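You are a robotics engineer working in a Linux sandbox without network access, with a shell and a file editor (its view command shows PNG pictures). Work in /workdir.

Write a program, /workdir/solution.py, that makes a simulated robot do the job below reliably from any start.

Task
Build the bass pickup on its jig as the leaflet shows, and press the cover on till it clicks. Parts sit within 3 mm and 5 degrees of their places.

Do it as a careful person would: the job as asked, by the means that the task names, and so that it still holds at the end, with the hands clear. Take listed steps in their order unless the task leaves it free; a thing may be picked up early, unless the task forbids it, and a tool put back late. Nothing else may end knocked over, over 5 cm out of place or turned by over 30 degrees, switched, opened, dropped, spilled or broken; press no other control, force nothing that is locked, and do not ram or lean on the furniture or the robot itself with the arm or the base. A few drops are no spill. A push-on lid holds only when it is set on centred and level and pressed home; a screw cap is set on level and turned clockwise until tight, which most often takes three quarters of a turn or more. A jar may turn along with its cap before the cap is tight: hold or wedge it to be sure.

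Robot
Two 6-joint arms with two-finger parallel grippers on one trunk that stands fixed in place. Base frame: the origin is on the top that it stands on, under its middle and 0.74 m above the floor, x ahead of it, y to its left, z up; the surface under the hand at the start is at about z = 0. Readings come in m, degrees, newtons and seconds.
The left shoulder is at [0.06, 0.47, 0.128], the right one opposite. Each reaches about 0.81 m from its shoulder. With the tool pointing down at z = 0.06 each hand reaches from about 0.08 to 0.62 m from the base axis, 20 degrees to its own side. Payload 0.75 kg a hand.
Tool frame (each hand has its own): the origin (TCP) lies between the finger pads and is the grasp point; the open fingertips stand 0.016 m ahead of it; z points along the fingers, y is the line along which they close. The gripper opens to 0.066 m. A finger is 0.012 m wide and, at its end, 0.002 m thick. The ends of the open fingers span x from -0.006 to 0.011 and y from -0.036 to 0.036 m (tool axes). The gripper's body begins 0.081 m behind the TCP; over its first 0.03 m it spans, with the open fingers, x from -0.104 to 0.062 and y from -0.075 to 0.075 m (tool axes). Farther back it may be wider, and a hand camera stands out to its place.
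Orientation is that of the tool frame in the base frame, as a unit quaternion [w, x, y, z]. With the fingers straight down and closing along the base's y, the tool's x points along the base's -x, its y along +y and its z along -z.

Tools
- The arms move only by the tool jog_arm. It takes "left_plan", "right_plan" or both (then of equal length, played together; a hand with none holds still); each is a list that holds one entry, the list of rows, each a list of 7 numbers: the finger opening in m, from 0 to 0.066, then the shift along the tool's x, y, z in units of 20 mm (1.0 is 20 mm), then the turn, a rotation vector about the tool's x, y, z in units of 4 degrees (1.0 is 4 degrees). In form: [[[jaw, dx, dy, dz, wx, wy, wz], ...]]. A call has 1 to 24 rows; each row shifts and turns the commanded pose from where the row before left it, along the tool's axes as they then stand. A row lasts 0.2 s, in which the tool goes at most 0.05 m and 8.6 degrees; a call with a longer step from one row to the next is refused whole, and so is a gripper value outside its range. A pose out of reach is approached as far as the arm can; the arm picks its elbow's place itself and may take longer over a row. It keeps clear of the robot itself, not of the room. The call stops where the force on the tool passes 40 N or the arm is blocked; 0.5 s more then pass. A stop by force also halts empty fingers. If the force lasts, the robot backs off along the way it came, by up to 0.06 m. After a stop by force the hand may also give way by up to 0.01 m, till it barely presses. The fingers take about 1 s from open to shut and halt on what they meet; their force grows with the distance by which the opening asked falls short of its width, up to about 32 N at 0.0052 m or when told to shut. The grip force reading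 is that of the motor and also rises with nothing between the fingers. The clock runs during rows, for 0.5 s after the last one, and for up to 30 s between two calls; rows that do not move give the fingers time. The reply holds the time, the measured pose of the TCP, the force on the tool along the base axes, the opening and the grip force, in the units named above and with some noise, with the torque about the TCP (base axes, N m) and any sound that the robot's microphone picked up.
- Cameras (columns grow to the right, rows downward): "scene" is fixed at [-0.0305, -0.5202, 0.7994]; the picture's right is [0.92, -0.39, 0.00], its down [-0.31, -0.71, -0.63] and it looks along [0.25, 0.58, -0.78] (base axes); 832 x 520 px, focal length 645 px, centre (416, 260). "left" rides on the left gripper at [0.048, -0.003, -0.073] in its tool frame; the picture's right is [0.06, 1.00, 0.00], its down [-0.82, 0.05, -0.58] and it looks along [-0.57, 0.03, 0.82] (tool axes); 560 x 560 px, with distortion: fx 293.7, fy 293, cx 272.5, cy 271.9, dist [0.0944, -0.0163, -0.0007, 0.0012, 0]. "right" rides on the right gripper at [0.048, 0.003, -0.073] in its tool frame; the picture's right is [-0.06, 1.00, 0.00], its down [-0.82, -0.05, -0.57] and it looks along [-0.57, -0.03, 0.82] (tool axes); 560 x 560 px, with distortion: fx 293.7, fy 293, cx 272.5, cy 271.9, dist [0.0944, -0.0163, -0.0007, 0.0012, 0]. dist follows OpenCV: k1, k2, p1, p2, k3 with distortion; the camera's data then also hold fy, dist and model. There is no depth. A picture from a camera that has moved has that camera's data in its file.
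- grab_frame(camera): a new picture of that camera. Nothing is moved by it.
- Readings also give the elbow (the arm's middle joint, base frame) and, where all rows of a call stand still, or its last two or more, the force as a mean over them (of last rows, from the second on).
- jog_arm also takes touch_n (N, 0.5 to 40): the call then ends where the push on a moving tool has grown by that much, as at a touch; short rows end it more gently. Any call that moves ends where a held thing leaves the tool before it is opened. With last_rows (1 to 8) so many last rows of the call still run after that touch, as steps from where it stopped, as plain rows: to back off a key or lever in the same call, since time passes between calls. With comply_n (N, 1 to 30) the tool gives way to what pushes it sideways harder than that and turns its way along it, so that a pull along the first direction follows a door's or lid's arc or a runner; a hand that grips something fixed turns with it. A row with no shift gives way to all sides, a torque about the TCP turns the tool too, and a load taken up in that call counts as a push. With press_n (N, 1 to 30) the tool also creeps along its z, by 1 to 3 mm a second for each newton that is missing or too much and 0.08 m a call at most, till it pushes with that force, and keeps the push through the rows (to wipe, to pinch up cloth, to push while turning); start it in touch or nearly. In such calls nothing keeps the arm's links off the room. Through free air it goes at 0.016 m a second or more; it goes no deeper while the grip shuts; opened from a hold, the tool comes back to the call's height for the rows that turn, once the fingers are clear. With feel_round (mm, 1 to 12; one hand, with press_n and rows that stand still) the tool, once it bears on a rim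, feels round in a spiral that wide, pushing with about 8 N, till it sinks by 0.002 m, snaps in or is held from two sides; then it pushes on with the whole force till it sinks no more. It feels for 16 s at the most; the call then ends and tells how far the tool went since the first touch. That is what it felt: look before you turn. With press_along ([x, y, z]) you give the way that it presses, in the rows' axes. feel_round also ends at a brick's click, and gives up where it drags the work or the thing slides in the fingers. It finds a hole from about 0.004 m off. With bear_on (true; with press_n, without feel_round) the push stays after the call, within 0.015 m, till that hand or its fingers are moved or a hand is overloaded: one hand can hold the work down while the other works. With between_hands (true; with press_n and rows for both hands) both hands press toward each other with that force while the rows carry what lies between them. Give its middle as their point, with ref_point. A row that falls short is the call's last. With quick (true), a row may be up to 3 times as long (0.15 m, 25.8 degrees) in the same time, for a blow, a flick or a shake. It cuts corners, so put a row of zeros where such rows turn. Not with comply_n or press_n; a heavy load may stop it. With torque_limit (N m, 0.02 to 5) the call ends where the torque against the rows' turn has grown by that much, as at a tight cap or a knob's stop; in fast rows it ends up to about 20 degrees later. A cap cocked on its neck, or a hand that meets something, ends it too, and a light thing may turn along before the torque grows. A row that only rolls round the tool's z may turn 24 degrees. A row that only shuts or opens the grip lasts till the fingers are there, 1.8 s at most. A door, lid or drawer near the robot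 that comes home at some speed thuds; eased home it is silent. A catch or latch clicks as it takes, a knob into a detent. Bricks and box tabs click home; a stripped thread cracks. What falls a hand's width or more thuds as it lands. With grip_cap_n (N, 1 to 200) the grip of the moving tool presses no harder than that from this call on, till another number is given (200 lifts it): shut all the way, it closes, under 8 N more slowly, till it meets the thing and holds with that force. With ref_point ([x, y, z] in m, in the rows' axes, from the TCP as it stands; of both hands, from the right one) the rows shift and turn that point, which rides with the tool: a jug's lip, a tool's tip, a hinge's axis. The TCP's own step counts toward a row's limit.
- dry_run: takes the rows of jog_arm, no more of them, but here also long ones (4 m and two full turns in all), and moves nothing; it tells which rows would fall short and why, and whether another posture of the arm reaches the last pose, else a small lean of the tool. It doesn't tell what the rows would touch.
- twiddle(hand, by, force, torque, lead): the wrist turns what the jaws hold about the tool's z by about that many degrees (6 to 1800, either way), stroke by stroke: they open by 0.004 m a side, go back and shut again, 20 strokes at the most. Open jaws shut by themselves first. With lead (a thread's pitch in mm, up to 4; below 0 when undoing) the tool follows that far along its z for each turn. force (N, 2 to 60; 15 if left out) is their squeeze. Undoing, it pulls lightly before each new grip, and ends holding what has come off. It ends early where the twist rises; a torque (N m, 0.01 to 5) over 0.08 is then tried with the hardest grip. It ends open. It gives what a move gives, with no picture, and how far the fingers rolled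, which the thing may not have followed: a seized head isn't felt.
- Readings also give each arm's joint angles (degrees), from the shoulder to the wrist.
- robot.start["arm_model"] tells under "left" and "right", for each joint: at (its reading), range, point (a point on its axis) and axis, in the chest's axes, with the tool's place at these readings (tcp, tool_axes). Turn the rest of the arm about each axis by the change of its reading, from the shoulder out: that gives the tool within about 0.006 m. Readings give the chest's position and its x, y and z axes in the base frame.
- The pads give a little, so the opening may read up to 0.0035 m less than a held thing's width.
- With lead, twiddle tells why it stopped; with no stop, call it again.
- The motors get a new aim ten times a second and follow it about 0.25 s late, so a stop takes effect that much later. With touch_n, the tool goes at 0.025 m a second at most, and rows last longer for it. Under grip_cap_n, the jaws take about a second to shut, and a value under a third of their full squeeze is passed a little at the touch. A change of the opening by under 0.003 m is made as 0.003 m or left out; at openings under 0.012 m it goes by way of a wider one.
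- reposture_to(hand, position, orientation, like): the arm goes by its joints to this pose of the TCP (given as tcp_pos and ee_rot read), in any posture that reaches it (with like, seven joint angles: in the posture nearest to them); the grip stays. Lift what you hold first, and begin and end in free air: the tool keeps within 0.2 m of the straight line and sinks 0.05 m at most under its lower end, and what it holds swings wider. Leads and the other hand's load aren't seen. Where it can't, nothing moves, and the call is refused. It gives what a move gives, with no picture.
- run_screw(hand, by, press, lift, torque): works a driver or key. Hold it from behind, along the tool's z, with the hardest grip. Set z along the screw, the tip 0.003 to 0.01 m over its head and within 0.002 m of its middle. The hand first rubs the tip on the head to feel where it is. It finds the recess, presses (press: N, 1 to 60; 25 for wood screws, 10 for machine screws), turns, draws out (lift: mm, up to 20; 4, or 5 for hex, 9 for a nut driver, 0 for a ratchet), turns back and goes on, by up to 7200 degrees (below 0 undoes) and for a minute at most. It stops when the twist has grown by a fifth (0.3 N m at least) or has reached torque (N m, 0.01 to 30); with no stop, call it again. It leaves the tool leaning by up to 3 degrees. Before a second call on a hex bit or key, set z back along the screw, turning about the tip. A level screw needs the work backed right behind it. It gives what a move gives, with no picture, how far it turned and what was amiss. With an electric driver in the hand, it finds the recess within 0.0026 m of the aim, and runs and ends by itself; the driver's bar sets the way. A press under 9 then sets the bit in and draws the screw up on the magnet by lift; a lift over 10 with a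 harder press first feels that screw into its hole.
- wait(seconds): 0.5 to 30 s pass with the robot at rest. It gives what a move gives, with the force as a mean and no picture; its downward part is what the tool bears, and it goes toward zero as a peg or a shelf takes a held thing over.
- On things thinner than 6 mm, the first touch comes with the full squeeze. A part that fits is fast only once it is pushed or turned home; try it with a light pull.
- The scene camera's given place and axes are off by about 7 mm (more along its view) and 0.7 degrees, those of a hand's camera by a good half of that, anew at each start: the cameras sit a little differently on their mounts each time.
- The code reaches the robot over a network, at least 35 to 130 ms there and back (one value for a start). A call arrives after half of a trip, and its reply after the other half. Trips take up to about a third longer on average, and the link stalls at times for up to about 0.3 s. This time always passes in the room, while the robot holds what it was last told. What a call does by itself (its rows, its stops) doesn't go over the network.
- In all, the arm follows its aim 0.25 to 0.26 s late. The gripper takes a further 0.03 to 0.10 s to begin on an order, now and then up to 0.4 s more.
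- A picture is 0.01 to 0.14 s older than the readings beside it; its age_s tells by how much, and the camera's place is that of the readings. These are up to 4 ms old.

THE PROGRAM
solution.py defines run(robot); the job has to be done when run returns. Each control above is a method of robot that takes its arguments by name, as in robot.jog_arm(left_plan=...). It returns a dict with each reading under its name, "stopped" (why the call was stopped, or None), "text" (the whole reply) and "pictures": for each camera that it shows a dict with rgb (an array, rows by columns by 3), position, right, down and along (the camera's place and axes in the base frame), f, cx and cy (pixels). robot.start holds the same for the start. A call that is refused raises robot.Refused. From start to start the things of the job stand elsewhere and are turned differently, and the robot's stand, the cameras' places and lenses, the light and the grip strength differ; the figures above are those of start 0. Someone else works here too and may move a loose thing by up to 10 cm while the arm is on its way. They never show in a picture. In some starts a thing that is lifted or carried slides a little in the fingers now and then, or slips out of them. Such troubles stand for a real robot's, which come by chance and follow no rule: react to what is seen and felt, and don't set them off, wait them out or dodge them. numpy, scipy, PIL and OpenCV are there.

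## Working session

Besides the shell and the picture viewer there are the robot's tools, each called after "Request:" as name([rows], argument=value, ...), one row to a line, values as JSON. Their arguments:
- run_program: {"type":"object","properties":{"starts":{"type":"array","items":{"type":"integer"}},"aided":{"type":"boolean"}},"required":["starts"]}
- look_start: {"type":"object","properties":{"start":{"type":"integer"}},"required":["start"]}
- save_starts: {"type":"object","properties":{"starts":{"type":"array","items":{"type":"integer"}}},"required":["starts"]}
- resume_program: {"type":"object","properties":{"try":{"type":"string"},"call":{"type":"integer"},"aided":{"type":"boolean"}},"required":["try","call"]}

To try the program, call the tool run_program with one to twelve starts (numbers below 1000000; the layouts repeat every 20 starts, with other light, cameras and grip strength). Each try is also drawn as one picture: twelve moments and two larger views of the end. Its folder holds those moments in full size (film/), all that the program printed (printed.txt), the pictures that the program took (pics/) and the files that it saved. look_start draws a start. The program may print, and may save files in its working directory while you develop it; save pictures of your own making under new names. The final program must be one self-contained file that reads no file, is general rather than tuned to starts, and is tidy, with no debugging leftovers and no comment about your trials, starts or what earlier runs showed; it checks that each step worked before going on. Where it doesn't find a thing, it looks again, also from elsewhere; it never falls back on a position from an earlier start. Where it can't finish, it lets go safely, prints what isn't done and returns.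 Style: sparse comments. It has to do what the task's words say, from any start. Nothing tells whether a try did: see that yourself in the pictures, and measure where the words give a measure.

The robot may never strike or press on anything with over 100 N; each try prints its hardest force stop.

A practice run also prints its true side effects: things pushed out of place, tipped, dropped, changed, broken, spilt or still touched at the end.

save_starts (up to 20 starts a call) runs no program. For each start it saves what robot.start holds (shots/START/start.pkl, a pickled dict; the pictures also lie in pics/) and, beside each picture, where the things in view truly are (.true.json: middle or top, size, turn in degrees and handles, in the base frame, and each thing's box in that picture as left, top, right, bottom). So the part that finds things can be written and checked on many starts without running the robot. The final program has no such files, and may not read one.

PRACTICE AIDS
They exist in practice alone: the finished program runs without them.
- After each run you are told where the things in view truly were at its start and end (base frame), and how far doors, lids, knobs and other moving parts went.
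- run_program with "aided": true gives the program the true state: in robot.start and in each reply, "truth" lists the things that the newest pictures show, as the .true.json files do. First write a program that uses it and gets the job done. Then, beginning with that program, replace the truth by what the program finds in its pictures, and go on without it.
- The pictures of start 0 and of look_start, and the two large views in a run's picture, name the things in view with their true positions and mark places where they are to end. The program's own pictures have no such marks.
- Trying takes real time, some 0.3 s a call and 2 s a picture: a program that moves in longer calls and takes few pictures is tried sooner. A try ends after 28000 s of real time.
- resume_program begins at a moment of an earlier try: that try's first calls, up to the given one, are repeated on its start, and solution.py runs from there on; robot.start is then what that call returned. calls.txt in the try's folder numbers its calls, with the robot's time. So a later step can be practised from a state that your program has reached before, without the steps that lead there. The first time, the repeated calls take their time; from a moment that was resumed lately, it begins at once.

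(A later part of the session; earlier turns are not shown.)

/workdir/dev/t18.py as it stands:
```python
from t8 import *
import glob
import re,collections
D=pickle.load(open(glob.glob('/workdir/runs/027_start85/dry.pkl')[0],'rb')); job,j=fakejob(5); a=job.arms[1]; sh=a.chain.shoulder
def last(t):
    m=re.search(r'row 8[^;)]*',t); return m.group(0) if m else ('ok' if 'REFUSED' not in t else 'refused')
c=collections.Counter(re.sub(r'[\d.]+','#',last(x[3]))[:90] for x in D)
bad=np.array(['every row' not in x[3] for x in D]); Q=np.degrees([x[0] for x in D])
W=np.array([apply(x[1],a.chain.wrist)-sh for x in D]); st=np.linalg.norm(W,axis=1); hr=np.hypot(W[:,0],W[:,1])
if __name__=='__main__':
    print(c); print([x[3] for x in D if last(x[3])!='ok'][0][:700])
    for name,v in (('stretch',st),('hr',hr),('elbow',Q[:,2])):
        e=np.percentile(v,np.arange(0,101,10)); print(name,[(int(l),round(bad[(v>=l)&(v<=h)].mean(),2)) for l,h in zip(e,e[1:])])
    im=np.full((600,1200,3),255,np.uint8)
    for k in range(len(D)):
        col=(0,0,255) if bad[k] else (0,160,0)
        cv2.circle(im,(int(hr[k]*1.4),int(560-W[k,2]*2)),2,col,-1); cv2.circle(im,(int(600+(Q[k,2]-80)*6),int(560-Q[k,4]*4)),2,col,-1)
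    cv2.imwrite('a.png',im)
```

```bash
cd /workdir/dev && cat s_plan.py; cat s_kin.py
```

```text
from s_arm import *
# ---- parts and the room round them

DOWN = np.diag([-1.0, 1.0, -1.0])


class Part:
    """A part of the pickup at pose T in the board frame."""

    SHAPES = {"baseplate": [PLATE], "magnet": [MAGNET], "coil": [COIL, WHOLE_COIL], "pole": [POLE, LYING_POLE], "cover": [COVER]}
    SIZES = {"baseplate": (22.5, 43.4, 3.45), "magnet": (5.5, 34.1, 2.4), "coil": (10.9, 42.0, 6.15),
             "pole": (4.75, 4.75, 10.0), "cover": (25.5, 46.5, 9.6)}

    def __init__(self, kind, T):
        self.kind, self.T, self.score, self.staged, self.pressed = kind, T, 0.0, False, False
        self.half = np.array(self.SIZES[kind])

    @property
    def centre(self):
        return apply(self.T, UP * self.half[2])

    @property
    def upright(self):
        return abs(self.T[2, 2]) > 0.7

    @property
    def shape(self):
        return self.SHAPES[self.kind][0 if self.upright else -1]

    @property
    def box(self):
        return self.T, self.half * [-1, -1.3 if self.kind == "baseplate" else -1, 0], self.half * [1, 1.3 if self.kind == "baseplate" else 1, 2]

    @property
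    def lie(self):
        """Its attitude when it rests level on the face that is now lowest."""
        return self.stance()[0][:3, :3].T @ self.T[:3, :3]

    def stance(self):
        """A frame under the part's middle with z up and y along its length, and its half sizes there."""
        up = int(np.abs(self.T[2, :3]).argmax())
        across, along = sorted({0, 1, 2} - {up}, key=lambda k: self.half[k])
        y, z = self.T[:3, along], self.T[:3, up] * np.sign(self.T[2, up])
        return pose(self.centre - z * self.half[up], np.c_[cross(y, z), y, z]), self.half[[across, along, up]]

    def lay(self, T):
        """Takes a new pose; parts with two like faces are counted the right way up."""
        self.T = T
        if self.kind == "pole" and not self.upright:
            y = unit(T[:3, 2] * [-1, -1, 0])
            self.T = pose(self.centre, np.c_[cross(y, UP), y, UP]) @ pose((0, 10, 0), rot("x", 90))
        elif T[2, 2] < -0.7 and self.kind in ("pole", "coil", "magnet"):
            self.T = T @ pose(UP * 2 * self.half[2], rot("y", 180))

    def blocks(self):
        """Upright blocks (pose of the top's middle, half sizes, rounding) that hold the part."""
        F, half = self.stance()
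        if self.kind == "baseplate":
            boxes = PLATE.boxes + [(np.array([x, y, 0]) - 1.2, np.array([x + 1.2, y + 1.2, PIN_TOP])) for x in ROWS for y in (-38, 38)]
            return [(F @ pose(np.r_[(a + b)[:2] / 2, b[2]]), (b - a)[:2] / 2, 0.0) for a, b in boxes]
        rounding = {"pole": 4.75, "coil": 7.0, "cover": 4.0}.get(self.kind, 0.0) * self.upright
        return [(F @ pose(UP * 2 * half[2]), half[:2] - rounding, rounding)]


def block(x, y, hx, hy, top, rounding=0.0):
    return pose((x, y, top)), np.array([hx, hy]) - rounding, rounding


SURFACES = [block(0, 0, 2000, 2000, 0), block(25.35, 0, 115, 280, BOARD_TOP), block(0, 0, 45, 75, JIG_TOP),
            block(-24.8, -189.25, 38.1, 71.3, 20.55, 5)]
FITTINGS = [block(0, y, 1.9, 1.9, JIG_TOP + 7.5, 1.9) for y in (-51.1, 51.1)]
FITTINGS += [block(x, y + d, hx, 3.5, z) for (x, y, z), hx, span in zip(RESTS.values(), (20, 10), (26, 20)) for d in (-span, span)]
ROBOT = [(0, 0, 52, 100), (-35, 0, 50, 400)] + [(50, y, r, top) for y in (-470, 470) for r, top in ((105, 30), (60, 190))]


def ground(xy):
    """Height of the mat, board, jig or rack under these points."""
    x, y = xy[..., 0], xy[..., 1]
    return np.max([T[2, 3] * (abs(x - T[0, 3]) < half[0] + r) * (abs(y - T[1, 3]) < half[1] + r) for T, half, r in SURFACES], 0)


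def finger_points():
    rows = []
    for h in (0, 2.5, 5, 8, 12, 16, 21, 27, 34, 43, 56):
        for x in np.linspace(-1.2 - 0.363 * h, 8.8 + 0.2 * h, 3 + int(h / 14)):
            rows += [(x, y, 16 - h) for y in np.linspace(0.1 * h, 2 + 0.44 * h, 2 + int(h / 22))]
    return np.array(rows)


def body_points():
    corners = np.array([(62, 0), (62, 45), (35, 75), (-45, 75), (-104, 40), (-104, 0)], float)
    rim = np.vstack([np.linspace(a, b, 4)[:-1] for a, b in zip(corners, corners[1:])] + [corners[-1:]])
    rim = np.vstack([rim, rim * [1, -1]])
    layers = ((1.0, -81), (0.6, -81), (1.0, -125), (0.55, -200))
    return np.vstack([np.c_[rim * scale, np.full(len(rim), z)] for scale, z in layers] + [[(62, y, -62) for y in (-22, 0, 22)]])


FINGER_POINTS, BODY_POINTS = finger_points(), body_points()


class Room:
    """What a hand has to keep clear of."""

    def __init__(self, parts, leaflet, trunk):
        blocks = SURFACES + FITTINGS + [b for part in parts for b in part.blocks()]
        self.top = max(T[2, 3] + np.abs(T[2, :2]) @ (half + r) for T, half, r in blocks)
        blocks += [block(trunk[0] + x, trunk[1] + y, r, r, top, r) for x, y, r, top in ROBOT]
        self.back = np.array([inv(b[0]) for b in blocks])
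        self.half, self.rounding = np.array([b[1] for b in blocks]), np.array([b[2] for b in blocks])
        self.leaflet = inv(leaflet)

    def beside(self, P, headroom):
        """Least distance sideways from the points to anything that they don't pass over."""
        local = P @ self.back[:, :3, :3].transpose(0, 2, 1) + self.back[:, None, :3, 3]
        b, p = np.nonzero(local[..., 2] < headroom)
        out = np.abs(local[b, p, :2]) - self.half[b]
        near = np.linalg.norm(np.maximum(out, 0), axis=1) + np.minimum(out.max(1, initial=-99), 0) - self.rounding[b]
        face = apply(self.leaflet, P)
        before = -face[(np.abs(face[:, 1]) < 225) & (face[:, 2] < 310), 0]
        return min(near.min(initial=99), before.min(initial=99))

    def clearance(self, T, opening):
        """Room round the hand at pose T; its body needs more than its fingers."""
        F = FINGER_POINTS + [0, opening / 2, 0]
        F, body = np.vstack([F, F * [1, -1, 1]]), apply(T, BODY_POINTS)
        fingers = self.beside(apply(T, F), 0.4 + 0.06 * (16 - F[:, 2]))
        return min(fingers, self.beside(body, 6.0) - 3)


def strain(arm, T):
    """How near a pose is to the arm's limits: 0 is easy, over 15 leaves no margin, infinity is out of reach."""
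    q = arm.joints_for(T)
    if q is None:
        return np.inf
    stretch = np.linalg.norm(apply(arm.chain.forward(q), arm.chain.wrist) - arm.chain.shoulder)
    spare = np.r_[np.degrees(np.minimum(q - arm.chain.range[:, 0], arm.chain.range[:, 1] - q)) / 3 - 1.6,
                  np.degrees(WAIST_LIMIT - q[0]) * 2 - 2, (594 - stretch) / 6, (stretch - 170) / 20,
                  np.degrees(q[4]) / 8 - 1.5, 8 - np.degrees(abs(q[3])) / 12]
    return np.inf if spare.min() < -1.3 else float((np.maximum(1 - spare / 3, 0) ** 2).sum() + 15 * (spare.min() < 0))


def hand_at(tip, heading, pitch=0.0, roll=0.0):
    """Tool pose with the fingertips at a point and the camera looking toward the heading."""
    R = rot("z", heading) @ DOWN @ rot("y", pitch) @ rot("x", roll)
    return pose(np.asarray(tip, float) - R @ TIP, R)


def outward(arm, point):
    """The heading from the arm's shoulder to a point."""
    d = np.asarray(point)[:2] - (arm.chain.shoulder + arm.cal.x[:3])[:2]
    return np.degrees(np.arctan2(d[1], d[0]))


def viewpoint(arm, room, point, distance, twist=0.0):
    """A pose whose picture shows the point clear of the fingers, and its cost."""
    best = (np.inf, None)
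    choices = sorted((abs(turned) / 40 + np.hypot(pitch, roll) / 10, turned, pitch, roll) for turned in (0, -40, 40, -80, 80)
                     for pitch in (0, -12, 12, -24, 24) for roll in (0, -8, 8, -16, 16, -26, 26, -36, 36))
    for cost, turned, pitch, roll in choices:
        if cost >= best[0]:
            break
        T = hand_at(point, outward(arm, point) + twist + turned, pitch, roll) @ pose((0, 0, -distance))
        cost += strain(arm, T)
        if cost < best[0] and room.clearance(T, 66) > 12:
            best = (cost, T)
    return best


# ---- choosing a grasp

# How far below a part's top the fingertips go, the best first
DEPTHS = {"baseplate": (5.2, 3.8, 2.8), "magnet": (3.6, 2.8), "coil": (6.0, 3.2), "cover": (9.0, 6.0)}
# How high over its seat a part first meets what guides it, and how high it may be let go
ENTRY = {"baseplate": (7.5, 4.2), "magnet": (4.8, 1.6), "coil": (6.3, 4.3), "pole": (17.1, 10.0), "cover": (17.5, 9.0)}
HOVER = 42.0


def grasps(part):
    """Ways to hold a part, the plainest first: cost, tool pose, and what tells the grasp apart in the hand."""
    F, (hx, _, hz) = part.stance()
    standing = part.kind == "pole" and part.upright
    if standing:
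        choices = range(0, 360, 15), (0, -9, 9, -18, 18, -27, 27, -36, 36, -45), (0,), (0,), (9.0, 6.0)
    elif part.kind == "pole":
        choices = (90, 270), (0, -9, 9, -18, 18, -26, 26, -33, -38, -44, 36), (0, -7, 7, -14, 14), (0, -4, 4, -7, 7), (8.0, 6.7)
    else:
        choices = (90, 270), (0, -7, 7, -14, 14, -21, 21, -28, 28), (0, -4, 4, -8, 8, -12, 12, -17, 17), (0, -11, 11), DEPTHS[part.kind]
    table = np.array(list(itertools.product(*choices)), float)
    heading, pitch, roll, shift, depth = table.T
    R = F[:3, :3] @ Rotation.from_euler("ZYX", np.c_[heading, 180 + pitch, roll], degrees=True).as_matrix()
    height = 2 * hz - depth - hx * np.sin(np.radians(abs(roll))) + 2.5 * np.sin(np.radians(abs(pitch)))
    at = apply(F, np.c_[0 * shift, shift, height]) - R @ TIP
    cost = 0.3 * (depth.max() - depth) + abs(roll) / 4 + abs(shift) / 12 + abs(pitch) / 25 + np.maximum(pitch, 0) / 20
    cost += (np.degrees(np.arccos(np.minimum(-R[:, 2, 2], 1))) / 25) ** 2
    return ((cost[k], pose(at[k], R[k]), tuple(table[k, int(standing):])) for k in np.argsort(cost, kind="stable"))


def likenesses(part, T):
    """The poses in which a part looks as it does at T."""
    middle = pose(UP * part.half[2])
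    turns = [rot("z", a) for a in range(0, 360, 15 if part.kind == "pole" and abs(T[2, 2]) > 0.7 else 180)]
    if part.kind == "pole":
        turns = [R @ rot("x", a) for R in turns for a in (0, 180)]
    return [T @ middle @ pose(R=R) @ inv(middle) for R in turns]


def twisted(arm, T):
    return (angle(unit(-T[:3, 0] * [1, 1, 0]), rot("z", outward(arm, T[:3, 3]))[:, 0]) / 110) ** 2


def awkward(arm, T):
    """Cost of working at a tool pose and of hovering over it."""
    cost = strain(arm, T)
    return cost if cost == np.inf else max(cost, strain(arm, raised(T, HOVER)))


def erecting(arms, room, middle):
    """Cost of gripping a lying pole with the hand leaning so far along it that it can be stood up."""
    heading = np.degrees(np.arctan2(middle[1, 2], middle[0, 2]))
    tools = [hand_at(middle[:3, 3] - UP, heading + back, pitch) for back in (0, 180) for pitch in (-38, 33)]
    return min([awkward(arm, T) + twisted(arm, T) for T in tools if room.clearance(T, 22) > 4 for arm in arms], default=np.inf)


def landing(arm, room, part, hold, goals, limit=np.inf):
    """The best goal for a held part: cost, its pose, and the height at which the fingers stop."""
    best, opening = (limit, None, None), 2 * part.stance()[1][0] + 7
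    tools = [(cost, goal, highest, goal @ inv(hold)) for cost, goal, highest in goals]
    tools = [(cost + twisted(arm, T), goal, highest, T) for cost, goal, highest, T in tools if T[2, 2] < -0.5]
    for cost, goal, highest, T in sorted(tools, key=lambda option: option[0]):
        if cost > best[0] - 0.3:
            break
        if room.clearance(raised(T, highest), opening) < 1.2 or (cost := cost + awkward(arm, T)) > best[0] - 0.3:
            continue
        for stop in np.linspace(0, highest, 9):
            spare = room.clearance(raised(T, stop), opening)
            if spare >= 1.2:
                best = min(best, (cost + max(0, 3 - spare) / 3 + 0.3 * stop / highest, goal, stop), key=lambda option: option[0])
                break
    return best


def seating(arm, room, part, goals):
    """What it costs an arm to set a part on one of the goals, if it can grip it as it likes."""
    best, tried = 20.0, set()
    for base, T, key in grasps(part):
        if base < best - 0.3 and key not in tried:
            tried.add(key)
            best = min(best, base + landing(arm, room, part, inv(T) @ part.T, goals, best - base)[0])
    return best


class Plan:
    def __init__(self, cost, arm=None, hold=None, opening=None, goal=None):
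        self.cost, self.arm, self.hold, self.opening, self.goal = cost, arm, hold, opening, goal


def plan_move(arms, room, part, goals, shunned=(), limit=14.0):
    """The best way to take a part to one of the goals, each a cost, a pose and a height to let go from."""
    best, landings, width = Plan(limit), {}, 2 * part.stance()[1][0]
    for base, T, key in grasps(part):
        if base >= best.cost - 0.3:
            break
        gaps = None
        for arm in arms:
            cost = base + 0.3 * arm.parked + sum(side == arm.side and np.linalg.norm(gap(T, S) * [1, 1, 1, 60, 60, 60]) < 14 for side, S in shunned)
            cost += twisted(arm, T) + landings.get((arm.side, key), (0,))[0]
            if cost >= best.cost or cost + (here := awkward(arm, T)) >= best.cost:
                continue
            if gaps is None:
                gaps = [(min(room.clearance(T, width + 2 * g), g - 1), g) for g in (6.0, 3.5)]
            spare, g = max(gaps)
            if spare < 0.8:
                break
            hold = inv(T) @ part.T
            if (arm.side, key) not in landings:
                landings[arm.side, key] = landing(arm, room, part, hold, goals, best.cost - base)
                cost += landings[arm.side, key][0]
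            cost += here + max(0, 4 - spare) / 1.5
            if cost < best.cost and landings[arm.side, key][1] is not None:
                best = Plan(cost, arm, hold, min(width + 2 * g, 66), landings[arm.side, key][1])
    return best if best.arm else None
from s_geo import *
# ---- kinematics


def swing(axis, a, b):
    """Angle about the axis that takes direction a to direction b."""
    return np.arctan2(axis @ cross(a, b), a @ b - (a @ axis) * (b @ axis))


class Chain:
    """Kinematics of one arm in the base frame."""

    def __init__(self, start, side):
        model = start["arm_model"][side]
        moving = [i for i, a in enumerate(model["axis"]) if np.any(a)]
        chest = np.array(start["chest position"])
        self.moving, self.zero = moving, np.radians(model["at"])[moving]
        self.range = np.radians(model["range"])[moving]
        self.points = (np.array(model["point"])[moving] + chest) * 1000.0
        self.axes = unit(np.array(model["axis"])[moving])
        u, _, v = np.linalg.svd(np.array(model["tool_axes"]).T)
        self.tool = pose((np.array(model["tcp"]) + chest) * 1000.0, u @ v)
        self.shoulder = self.points[1]
        self.wrist = apply(inv(self.tool), self.points[4])

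    def joints(self, q):
        """Tool pose, and each joint's axis and a point on it."""
        R, t, axes, points = np.eye(3), np.zeros(3), np.empty((6, 3)), np.empty((6, 3))
        for j, (a, p, d) in enumerate(zip(self.axes, self.points, q - self.zero)):
            axes[j], points[j] = R @ a, R @ p + t
            R = R @ turn(a * d)
            t = points[j] - R @ p
        return pose(t, R) @ self.tool, axes, points

    def forward(self, q):
        return self.joints(q)[0]

    def load(self, q):
        """Gravity's torque on each joint, up to a factor."""
        T, axes, points = self.joints(q)
        masses = ((points[2], 0.6, 2), (points[4], 0.5, 3), (apply(T, (0, 0, -105)), 0.7, 6))
        torque = np.zeros(6)
        for at, mass, carried_by in masses:
            torque[:carried_by] -= mass * (cross(at - points, UP) * axes).sum(1)[:carried_by] / 1000.0
        return torque

    def solve(self, T, near):
        """Joint angles of a tool pose, elbow up, or None where it is out of reach."""
        a, p, d = self.axes, self.points, np.zeros(6)
        reach, upper, fore = apply(T, self.wrist) - p[1], p[2] - p[1], p[4] - p[2]
        bend = (reach @ reach - upper @ upper - fore @ fore) / (2 * np.linalg.norm(upper) * np.linalg.norm(fore))
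        if abs(bend) > 0.995:
            return None
        now = swing(a[2], upper, fore)
        d[2] = np.sign(now) * np.arccos(bend) - now
        d[0] = swing(a[0], upper + fore, reach)
        R = turn(a[0] * d[0])
        d[1] = swing(a[1], upper + turn(a[2] * d[2]) @ fore, R.T @ reach)
        rest = (R @ turn(a[1] * d[1]) @ turn(a[2] * d[2])).T @ T[:3, :3] @ self.tool[:3, :3].T
        last, now = rest @ a[5], swing(a[4], a[3], a[5])
        d[4] = np.sign(now) * np.arccos(np.clip(a[3] @ last, -1, 1)) - now
        d[3] = swing(a[3], turn(a[4] * d[4]) @ a[5], last)
        rest = (turn(a[3] * d[3]) @ turn(a[4] * d[4])).T @ rest
        d[5] = swing(a[5], a[4], rest @ a[4])
        q = near + (self.zero + d - near + np.pi) % (2 * np.pi) - np.pi
        got, axes, points = self.joints(q)
        return q + np.linalg.lstsq(twists(axes, points, got[:3, 3]), gap(T, got), rcond=1e-5)[0]


def twists(axes, points, at):
    return np.vstack([cross(axes, at - points).T, axes.T])
```

```bash
cd /workdir/dev && cat s_find.py; cat s_geo.py
```

```text
from s_plan import *
# ---- finding things


def stripe_places(view):
    """Places where the middle of the jig's red stripe may be, the likeliest first."""
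    r, g, b = np.moveaxis(view.img, 2, 0)
    red = ((r - g > 0.3 * r) & (np.abs(g - b) < 0.2 * r) & (r > 50) & (view.free > 0)).astype(np.uint8)
    count, labels = cv2.connectedComponents(cv2.morphologyEx(red, cv2.MORPH_CLOSE, np.ones((7, 7), np.uint8)))
    places = []
    for k in range(1, count):
        uv = np.argwhere(labels == k)[:, ::-1]
        P = view.on_plane(uv, JIG_TOP)[:, :2].astype(np.float32)
        middle, sides, _ = cv2.minAreaRect(P)
        if len(uv) > 80 and min(sides) < 25 and 35 < np.ptp(P[:, 1]) < 200:
            hidden = max(140 - max(sides), 0) / 2
            places += [(-len(uv), middle[0], middle[1] + d) for d in ((-hidden, hidden) if hidden > 8 else (0,))]
    return [np.array(place[1:]) for place in sorted(places)[:5]]


def find_leaflet(views):
    guess = LEAFLET_PLACE
    fits = [fit(views, LEAFLET, guess, spread([15, 50, 0.5], [0.3, 1, 4]), 25, [(BOARD, pose())], nudge(guess, np.r_[0, y, 0, 0, 0, 0]))
            for y in (-80, -50, -20, 10, 40)]
    best = max(fits, key=lambda found: found.score)
    return best.T if best.score > 0.5 else nudge(guess, np.r_[-15, 0, 0, 0, 0, 0])


def unmasked(view, boxes, margin=1):
    """Where the picture is free of these boxes, each a pose with its low and high corner."""
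    hidden = np.zeros_like(view.free)
    for T, low, high in boxes:
        grid = np.stack(np.meshgrid(*np.linspace(low, high, 5).T), -1).reshape(-1, 3)
        C = apply(inv(view.T) @ T, grid)
        uv = np.clip(view.pixels(C[C[:, 2] > 10]), -5000, 5000).astype(np.int32)
        if len(uv) > 2:
            cv2.fillConvexPoly(hidden, cv2.convexHull(uv), 255)
    return view.free & ~cv2.dilate(hidden, np.ones((2 * margin + 1,) * 2, np.uint8))


class Chart:
    """The direction of edges at a given height, seen from above and averaged over views."""

    def __init__(self, views, masks, low, high, z, step):
        self.low, self.step = np.array(low, float), step
        X, Y = np.meshgrid(*(np.arange(a, b, step) for a, b in zip(low, high)), indexing="ij")
        self.P = np.dstack([X, Y, np.full_like(X, z, float)])
        self.field, self.weight = np.zeros(X.shape + (2,), np.float32), np.zeros(X.shape, np.float32)
        for view, mask in zip(views, masks):
            ray = (view.T[:3, 3] - self.P).astype(np.float32)
            far = np.linalg.norm(ray, axis=2)
            C = -ray @ view.T[:3, :3].astype(np.float32)
            uv = view.pixels(C).astype(np.float32)
            seen = (view.sample(mask, uv) > 250) & (C[..., 2] > 10)
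            weight = cv2.erode(seen.astype(np.float32), np.ones((3, 3))) * (ray[..., 2] / far) ** 4 / np.maximum(far / 220, 1) ** 2
            shrink = step * view.f / (view.T[2, 3] - z)
            img = view.sample(cv2.GaussianBlur(view.img, (0, 0), 0.4 * shrink), uv)
            gx, gy = (cv2.Sobel(img, -1, *d, scale=1 / 8) for d in ((0, 1), (1, 0)))
            xx, yy, xy = ((a * b).sum(2) for a, b in ((gx, gx), (gy, gy), (gx, gy)))
            level = (1.5 + 0.02 * img.mean(2)) ** 2
            self.field += np.dstack([xx - yy, 2 * xy]) * (weight / (xx + yy + level))[..., None]
            self.weight += weight
        self.field /= self.weight[..., None] + 0.08

    def scores(self, outline, yaw):
        """How well the edges (rows of x, y, their direction and weight) match at each place."""
        xy = outline[:, :2] @ rot("z", yaw)[:2, :2].T / self.step
        n = int(np.abs(xy).max()) + 2
        normal = 2 * (outline[:, 2] + np.radians(yaw + 90))
        total = 0
        for k, wave in enumerate((np.cos, np.sin)):
            kernel = np.zeros((2 * n + 1, 2 * n + 1), np.float32)
            np.add.at(kernel, tuple(np.round(xy + n).astype(int).T), wave(normal) * outline[:, 3])
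            total = total + cv2.filter2D(self.field[..., k], -1, kernel, borderType=cv2.BORDER_CONSTANT)
        return total / outline[outline[:, 3] > 0, 3].sum()

    def peaks(self, outline, yaws, allowed, least, apart):
        stack = np.array([self.scores(outline, yaw) for yaw in yaws])
        best = stack.max(0) * allowed
        top = (best > least) & (best >= cv2.dilate(best, np.ones((int(apart / self.step) | 1,) * 2)))
        return [(float(best[i, j]), self.P[i, j], yaws[stack[:, i, j].argmax()]) for i, j in np.argwhere(top)]


def outline_of(shape, above):
    D = shape.data[shape.data[:, 2] > above]
    return np.c_[D[:, :2], np.arctan2(D[:, 4], D[:, 3]), np.ones(len(D))]


def box_outline(hx, hy):
    """A long box, whose sides must not go on beyond its ends."""
    s = Shape(1.0)
    s.rect((0, 0, 0), hx, hy)
    beyond = [(x, i * (hy + d), np.pi / 2, -1) for x in (-hx, hx) for i in (-1, 1) for d in np.arange(3, 3 + hy / 2)]
    return np.vstack([outline_of(s, -1), beyond])


# Ways to lie: kind, turn, height of the middle and of the outline, the outline, the chart's step, the yaws, the least match
LIES = [("cover", np.eye(3), 9.6, 19.2, outline_of(COVER, 19), 2.0, np.arange(0, 180, 5), 0.25),
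        ("baseplate", np.eye(3), 3.45, 6.6, outline_of(PLATE, 1), 2.0, np.arange(0, 180, 4), 0.25),
        ("coil", np.eye(3), 6.15, 12.3, outline_of(COIL, 12), 1.5, np.arange(0, 180, 4), 0.25),
        ("coil", rot("y", 90), 10.9, 21.8, box_outline(6.1, 39), 1.5, np.arange(0, 180, 4), 0.3),
        ("magnet", np.eye(3), 2.4, 4.75, box_outline(5.5, 34), 1.5, np.arange(0, 180, 4), 0.35),
        ("pole", np.eye(3), 10.0, 19.6, outline_of(POLE, 19), 0.8, [0], 0.36),
        ("pole", rot("x", 90), 4.75, 7.5, box_outline(3.2, 10), 1.0, np.arange(0, 180, 12), 0.54)]
COUNTS = {"baseplate": 1, "magnet": 1, "coil": 2, "pole": 8, "cover": 1}
LEVELS = (0.0, BOARD_TOP, 20.55, JIG_TOP)
MARKS = [(pose((-37.4, 0, JIG_TOP)), (-5, -71, 0), (5, 71, 1))]
MARKS += [(T, (*-(half + r), -8), (*(half + r), 0)) for T, half, r in FITTINGS]


def blockers(parts, but=None):
    return [(BOARD, pose())] + [(part.shape, part.T) for part in parts if part is not but]


def best_views(views, point):
    def appeal(view):
        ray = view.T[:3, 3] - point
        return view.clear(view.project(point)) * ray[2] ** 2 / np.linalg.norm(ray) ** 3

    return [view for view in sorted(views, key=appeal)[-3:] if appeal(view) > 0.25 * max(map(appeal, views))]


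def measure(views, part, others, reach=6.0, doubt=4.0):
    """Fits a part's pose: resting level where it is thought to be, or else tipped."""
    def attempt(prior, start=None):
        return fit(views, part.shape, part.T, prior, reach, others, start)

    views = best_views(views, part.centre)
    level = np.abs(part.T[2, :3]).max() > 0.999
    best = attempt(spread([doubt, doubt, 0.25], [0.25, 0.25, 2 * doubt]) if level else spread([doubt, doubt, 1.5], [2, 2, 2 * doubt]))
    if part.kind != "pole" and best.score < 0.8:
        for tip in ((0, 0), (12, 0), (-12, 0), (0, 12), (0, -12)):
            R = turn(np.radians([*tip, 0]))
            found = attempt(spread(6, 9), pose(part.centre + R @ (part.T[:3, 3] - part.centre), R @ part.T[:3, :3]))
            best = found if found.score > best.score + (0.1 if level else 0.02) else best
    for view in views:  #DBG
        note_item(view, part.shape, best.T)  #DBG
    return best


def colour_fits(views, part):
    """Whether the part's top is lighter than a hole, as dark as the magnet, or as red as a coil's winding."""
    F, half = part.stance()
    P = apply(F, [(0, y, 2 * half[2]) for y in np.linspace(-0.7, 0.7, 9) * half[1]])
    colours = [np.median(view.sample(view.img, view.project(P)[None])[0], 0) / np.median(view.img[view.free > 0]) for view in views]
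    if not colours:
        return False
    r, g, b = np.median(colours, 0)
    part.colour = np.array([r, g, b])  #DBG
    if part.kind == "pole":
        return np.max(colours, 0)[2] > 0.62
    return max(r, g, b) < 0.95 if part.kind == "magnet" else part.kind != "coil" or part.upright or r > 1.45 * g


def overlap(a, b):
    F, half = b.stance()
    return (np.abs(apply(inv(F), a.centre) - UP * half[2]) < half + [3, 3, 1]).all()


def detect(views, known, scenery, low, high, levels):
    """Parts that the views show besides the known ones."""
    found = []
    for kind, R, middle, top, outline, step, yaws, least in LIES:
        if kind != "pole" and sum(part.score > 0.7 for part in known + found if part.kind == kind) >= COUNTS[kind]:
            continue
        doubtful = [part for part in found if part.kind == kind and part.score < 0.65]
        masks = [unmasked(view, scenery + MARKS + [part.box for part in known + found if part not in doubtful]) for view in views]
        peaks = []
        for level in levels:
            T, half, _ = next(surface for surface in SURFACES if surface[0][2, 3] == level)
            corners = np.maximum(low, T[:2, 3] - half - 50), np.minimum(high, T[:2, 3] + half + 50)
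            if (corners[1] - corners[0]).min() < 20:
                continue
            chart = Chart(views, masks, *corners, level + top, step)
            allowed = (ground(chart.P) == level).astype(np.uint8)
            for hole in RACK_HOLES if level == BOARD_TOP and kind == "pole" else ():
                cv2.circle(allowed, np.round((hole - chart.low) / step).astype(int)[::-1].tolist(), 2, 1, -1)
            allowed = cv2.dilate(allowed, np.ones((5, 5), np.uint8))
            peaks += [(*peak, level) for peak in chart.peaks(outline, yaws, allowed, least, 9 if kind == "pole" else 25)]
        for _, at, yaw, level in sorted(peaks, key=lambda peak: -peak[0])[:24 if kind == "pole" else 6]:
            part = Part(kind, pose(np.r_[at[:2], level + middle], rot("z", yaw) @ R) @ pose(-UP * Part.SIZES[kind][2]))
            sure = [other for other in known + found if other not in doubtful]
            if any(overlap(part, other) for other in sure):
                continue
            fitted = measure(views, part, blockers(sure))
            part.T, part.score = fitted.T, fitted.score
            part.match = _  #DBG
            rivals = [other for other in known + found if overlap(part, other) or other in doubtful and overlap(other, part)]
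            beaten = all(other in doubtful and other.score < part.score for other in rivals)
            if part.score > 0.5 and beaten and colour_fits(best_views(views, part.centre), part):
                found = [other for other in found if other not in rivals] + [part]
    return found
import copy
import itertools

import cv2
import numpy as np
from scipy.spatial.transform import Rotation

UP = np.array([0.0, 0.0, 1.0])


def cross(a, b):
    a, b = np.asarray(a).T, np.asarray(b).T
    return np.array([a[1] * b[2] - a[2] * b[1], a[2] * b[0] - a[0] * b[2], a[0] * b[1] - a[1] * b[0]]).T


def turn(vec):
    return cv2.Rodrigues(np.asarray(vec, float))[0]


def rot(axis, degrees):
    return turn(np.eye(3)["xyz".index(axis)] * np.radians(degrees))


def rotvec(R):
    return Rotation.from_matrix(R).as_rotvec()


def pose(p=(0, 0, 0), R=None):
    T = np.eye(4)
    T[:3, 3] = p
    if R is not None:
        T[:3, :3] = R
    return T


def inv(T):
    return pose(-T[:3, :3].T @ T[:3, 3], T[:3, :3].T)


def apply(T, P):
    return np.asarray(P, float) @ T[:3, :3].T + T[:3, 3]


def nudge(T, d):
    """Shifts a pose and turns it about its own origin, along the outer axes."""
    return pose(T[:3, 3] + d[:3], turn(d[3:]) @ T[:3, :3])


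def raised(T, height):
    return pose(T[:3, 3] + UP * height, T[:3, :3])


def gap(A, B):
    """The nudge that takes pose B to pose A."""
    return np.r_[A[:3, 3] - B[:3, 3], rotvec(A[:3, :3] @ B[:3, :3].T)]


def unit(v):
    v = np.asarray(v, float)
    return v / np.maximum(np.linalg.norm(v, axis=-1, keepdims=True), 1e-12)


def spread(mm, degrees):
    """Information matrix of a pose known to so many mm and degrees."""
    s = np.r_[np.broadcast_to(mm, 3), np.radians(np.broadcast_to(degrees, 3))]
    return np.diag(1.0 / s ** 2)


def turned(info, R):
    """An information matrix given along the axes R, along the outer ones."""
    B = np.kron(np.eye(2), R)
    return B @ info @ B.T


def angle(a, b):
    return np.degrees(np.arccos(np.clip(np.dot(a, b), -1, 1)))
```

```bash
cd /workdir/dev && cat s_cal.py; cat t8.py; cat t19.py; cat ed.py; cat lg; cat dbg.py | head -120
```

```text
from s_kin import *


class Calibration:
    """Where a hand truly is on the board for given joint readings, learnt from its pictures.

    The unknowns are the base's shift, and each joint's zero and give under load.
    """

    def __init__(self, chain, shift):
        self.chain, self.seen = chain, []
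        self.first = np.r_[shift, np.zeros(12)]
        sigma = np.r_[30, 30, 2, np.radians([3, 2, 2, 4, 3.5, 3, 0.01, 2, 3, 5, 5, 0.01])]
        self.prior = np.diag(1 / sigma ** 2)
        self.x, self.cov = self.first.copy(), np.diag(sigma ** 2)

    def model(self, q):
        """The tool's pose and how it moves with each unknown."""
        x, load = self.x, self.chain.load(q)
        T, axes, points = self.chain.joints(q + x[3:9] + x[9:] * load)
        J = twists(axes, points, T[:3, 3])
        return pose(T[:3, 3] + x[:3], T[:3, :3]), np.hstack([np.eye(6)[:, :3], J, J * load])

    def readings(self, T, near):
        """The joint readings that put the tool at T."""
        true = self.chain.solve(pose(T[:3, 3] - self.x[:3], T[:3, :3]), near)
        if true is None:
            return None
        return true - self.x[3:9] - self.x[9:] * self.chain.load(true - self.x[3:9])

    def learn(self, q, T, info):
        self.seen = self.seen[:20] + self.seen[20:][-25:] + [(q, T, np.linalg.inv(info + spread(300, 60)))]
        for _ in range(2 if len(self.seen) < 6 else 1):
            H, b = self.prior.copy(), self.prior @ (self.first - self.x)
            for q, T, cov in self.seen:
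                guess, J = self.model(q)
                W, r = np.linalg.inv(cov + self.play(J)), gap(T, guess)
                W = W / max(1.0, r @ W @ r / 12)
                H += J.T @ W @ J
                b += J.T @ W @ r
            self.x += np.linalg.solve(H, b)
        self.cov = np.linalg.inv(H)

    def play(self, J):
        return J[:, 3:9] @ J[:, 3:9].T * np.radians(0.06) ** 2 + np.linalg.inv(spread(0.2, 0.08))

    def predict(self, q):
        T, J = self.model(q)
        return T, J @ self.cov @ J.T + self.play(J)
from t1 import *
from lay import things
from s_job import *
KIND={'pickup cover':'cover','pickup baseplate':'baseplate','pickup coil':'coil','bar magnet':'magnet','pole piece':'pole'}
def fakejob(s):
    r=R(); r.start=pickle.load(open('/workdir/shots/%d/start.pkl'%s,'rb')); job=Job(r)
    T=things(s); p=[t for t in T if t['name']=='pickup baseplate'][0]; j=np.array(p['centre'])*1000-[-45,205,0]; j[2]=0
    for a in job.arms:
        a.cal=Calibration(a.chain,-j); a.cal.x[3]=np.radians(float(__import__('os').environ.get('W',0)))
    job.trunk=-j[:2]
    for t in T:
        if 'centre' not in t: continue
        c=np.array(t['centre'])*1000-j
        if 'leaf' in t['name']: job.leaflet=nudge(LEAFLET_PLACE,np.r_[c[0]-286,c[1],0,0,0,np.radians(t['yaw']+90)])
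        if t['name'] not in KIND: continue
        k=KIND[t['name']]; h=Part.SIZES[k][2]; Rm=rot('z',t['yaw']+90)
        if k in RESTS: P=Part(k,pose(RESTS[k]))
        elif t['tilt']>80 and k=='pole':
            Rm=rot('z',90 if abs(c[1])<282 else 0)@rot('x',90); P=Part(k,pose(np.r_[c[:2],4.75],Rm)@pose(-UP*h)); P.lay(P.T)
        elif t['tilt']>80: P=Part(k,pose(np.r_[c[:2],10.9],Rm@rot('y',90))@pose(-UP*h))
        else:
            if t['tilt']>3: Rm=(rot('x',t['tilt']) if c[1]<-262 else rot('y',t['tilt'] if c[0]>0 else -t['tilt']))@Rm
            else: c[2]=h+(13 if c[2]-h>6 else 0)
            P=Part(k,pose(c,Rm)@pose(-UP*h))
        job.parts.append(P)
    return job,j
if __name__=='__main__':
  for s in map(int,sys.argv[1:]):
    job,j=fakejob(s); print('==',s,j[:2],len(job.parts))
    for n in range(25):
        seat=next((x for x in SEATS if not job.occupant(x)),None)
        if seat is None or all(p.kind!=seat.kind for p in job.loose()): break
        t=time.time()
        try: part,plan,goals=job.choose(seat)
        except TypeError as e: print('   FAIL',e,[p.centre for p in job.loose() if p.kind==seat.kind],'%.1fs'%(time.time()-t)); break
        T=part.T@inv(plan.hold); key=np.array(next(k for c,G,k in grasps(part) if np.allclose(G,T,atol=1e-4)))
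        c,g,stop=landing(plan.arm,job.room(part),part,plan.hold,goals)
        line='  %-5s %s%-12s %s cost %.1f key %s open %.0f -> %s stop %.1f %.1fs'%(part.kind[:5],' ' if part.upright else '_',np.round(part.centre[:2]).astype(int),plan.arm.side[0],plan.cost,key,plan.opening,np.round(g[:3,3]).astype(int),stop,time.time()-t)
        if plan.cost>2.2 or g[2,3]<30 or time.time()-t>2: print(line)
        part.lay(g); part.staged=True
        if part.kind=='pole' and part.upright and g[2,3]<34 and abs(g[1,3])+abs(g[0,3])>45: part.T=pose(np.r_[part.centre[:2],13])
        if part.kind=='coil' and not part.upright: part.T=pose(np.r_[part.centre[:2],13],part.stance()[0][:3,:3])
        for a in job.arms: a.parked=a is not plan.arm
from t18 import *
from scipy.optimize import minimize
Ts=np.array([x[1] for x in D]); jaw=np.array([x[2] for x in D])
def dist(p,K):
    S=p[3:].reshape(K,4); P=np.vstack([S[:,:3],S[:,:3]*[1,-1,1]]); r=np.r_[S[:,3],S[:,3]]
    X=np.einsum('nij,kj->nki',Ts[:,:3,:3],P)+Ts[:,None,:3,3]-np.r_[sh[:2],0]
    h=X[...,0]**2+X[...,1]**2
    return np.minimum(np.sqrt(h+(X[...,2]-p[0])**2)-r,np.sqrt(h+(X[...,2]-p[1])**2)-r+p[2]).min(1)
rng=np.random.default_rng(0); res=[]
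for K,init in [(2,[-4,34,-64,152,5,17,-5,111])]*4+[(3,[-4,34,-64,152,5,17,-5,111,0,0,-130,140])]*6:
    p=np.r_[40,140,40,init]+rng.normal(size=3+4*K)*12
    for s in (8,4,2):
        f=lambda p:np.logaddexp(0,np.where(bad,1,-1)*dist(p,K)/s).sum()+2e-4*((p[3:]-init)**2).sum()
        p=minimize(f,p,method='L-BFGS-B',options=dict(eps=1e-3)).x
    d=dist(p,K); print(K,np.round(p).astype(int),(bad&(d>0)).sum(),(~bad&(d<0)).sum(),np.sort(d[bad])[-3:],np.sort(d[~bad])[:3])
print((bad&(d>0)&(jaw>.05)).sum(),(~bad&(d<0)&(jaw>.05)).sum())
def sub(f,a,b):
    s=open(f).read(); assert s.count(a)==1,(f,s.count(a),a); open(f,'w').write(s.replace(a,b))
def cut(f,a,b,new):
    s=open(f).read(); i=s.index(a); j=s.index(b,i+1) if b else len(s); open(f,'w').write(s[:i]+new+s[j:])
#!/bin/bash
# lg RUN_START [t0 t1] : filtered log;  lg RUN_START s : summary
f=$(ls -d /workdir/runs/0*${1%_*}_start${1#*_})/dbg.txt
if [ "$2" = s ]; then grep -v "  look\|settle\|  lower\|  held\|  see\|bearer\|  grip\|before release True\|inspect\|fingers" $f | cut -c1-${3:-110}
else cut -c1-150 $f | awk -v a=${2:-0} -v b=${3:-9999} '$1>=a && $1<=b' | grep -v "${4:-  look\|settle}"; fi
import numpy as np, cv2, pickle
np.set_printoptions(suppress=True, linewidth=200, precision=2)
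DEG = np.array([1, 1, 1, 57.3, 57.3, 57.3])
DB = dict(moves=[], views=[], text=[], t=0.0)
def log(*a):
    s = "%6.1f " % DB["t"] + " ".join("%.2f" % x if isinstance(x, (float, np.floating)) else str(x) for x in a)
    DB["text"].append(s)
    if DB.get("echo"): print(s)
    else:
        with open("dbg.txt", "a") as f: f.write(s + "\n")
def note_move(arm, tag):
    r = arm.reply; DB["t"] = r.get("time", 0)
    DB["moves"].append(dict(side=arm.side, t=DB["t"], q=arm.q.copy(), cmd=arm.command.copy(), synced=arm.synced, tag=tag, width=arm.width, jaw=arm.jaw, force=r.get(arm.side + "_force"), mean=r.get(arm.side + "_mean force")))
    extra = [k for k in r if not k.startswith(("left", "right", "chest")) and k not in ("stopped", "time", "text", "pictures", "truth", "stops so far")]
    if extra: log("   reply:", [(k, r[k]) for k in extra])
def note_picture(arm, view):
    view.name = "v%d" % len(DB["views"])
    DB["views"].append(dict(side=arm.side, q=arm.q.copy(), width=arm.width, f=view.f, c=view.c, t=DB["t"], mount=arm.mount.copy(), T=None, items=[], jpg=cv2.imencode(".jpg", view.rgb, [1, 97, cv2.IMWRITE_JPEG_SAMPLING_FACTOR, cv2.IMWRITE_JPEG_SAMPLING_FACTOR_444])[1]))
    view.note = DB["views"][-1]
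def note_pose(view):
    view.note["T"] = view.T.copy(); view.note["free"] = cv2.imencode(".png", view.free)[1]
def note_item(view, shape, T):
    import sys
    G = sys.modules["s_shapes"].__dict__ if "s_shapes" in sys.modules else globals()
    if hasattr(view, "note"): view.note["items"].append(([k for k, v in G.items() if v is shape and k.isupper()][0], T.copy()))
def dump():
    pickle.dump(DB, open("db.pkl", "wb"))
import time as _time
class Timed:
    def __init__(self, robot): self.__dict__.update(robot=robot, spent={}, t0=_time.time())
    def __getattr__(self, name):
        f = getattr(self.robot, name)
        if name not in ("jog_arm", "grab_frame", "reposture_to", "wait", "dry_run"): return f
        def g(*a, **k):
            t = _time.time()
            try: return f(*a, **k)
            finally: self.spent[name] = self.spent.get(name, 0) + _time.time() - t
        return g
    def report(self): log("REAL", round(_time.time() - self.t0), {k: round(v) for k, v in self.spent.items()}, "cpu", round(_time.process_time()))
```

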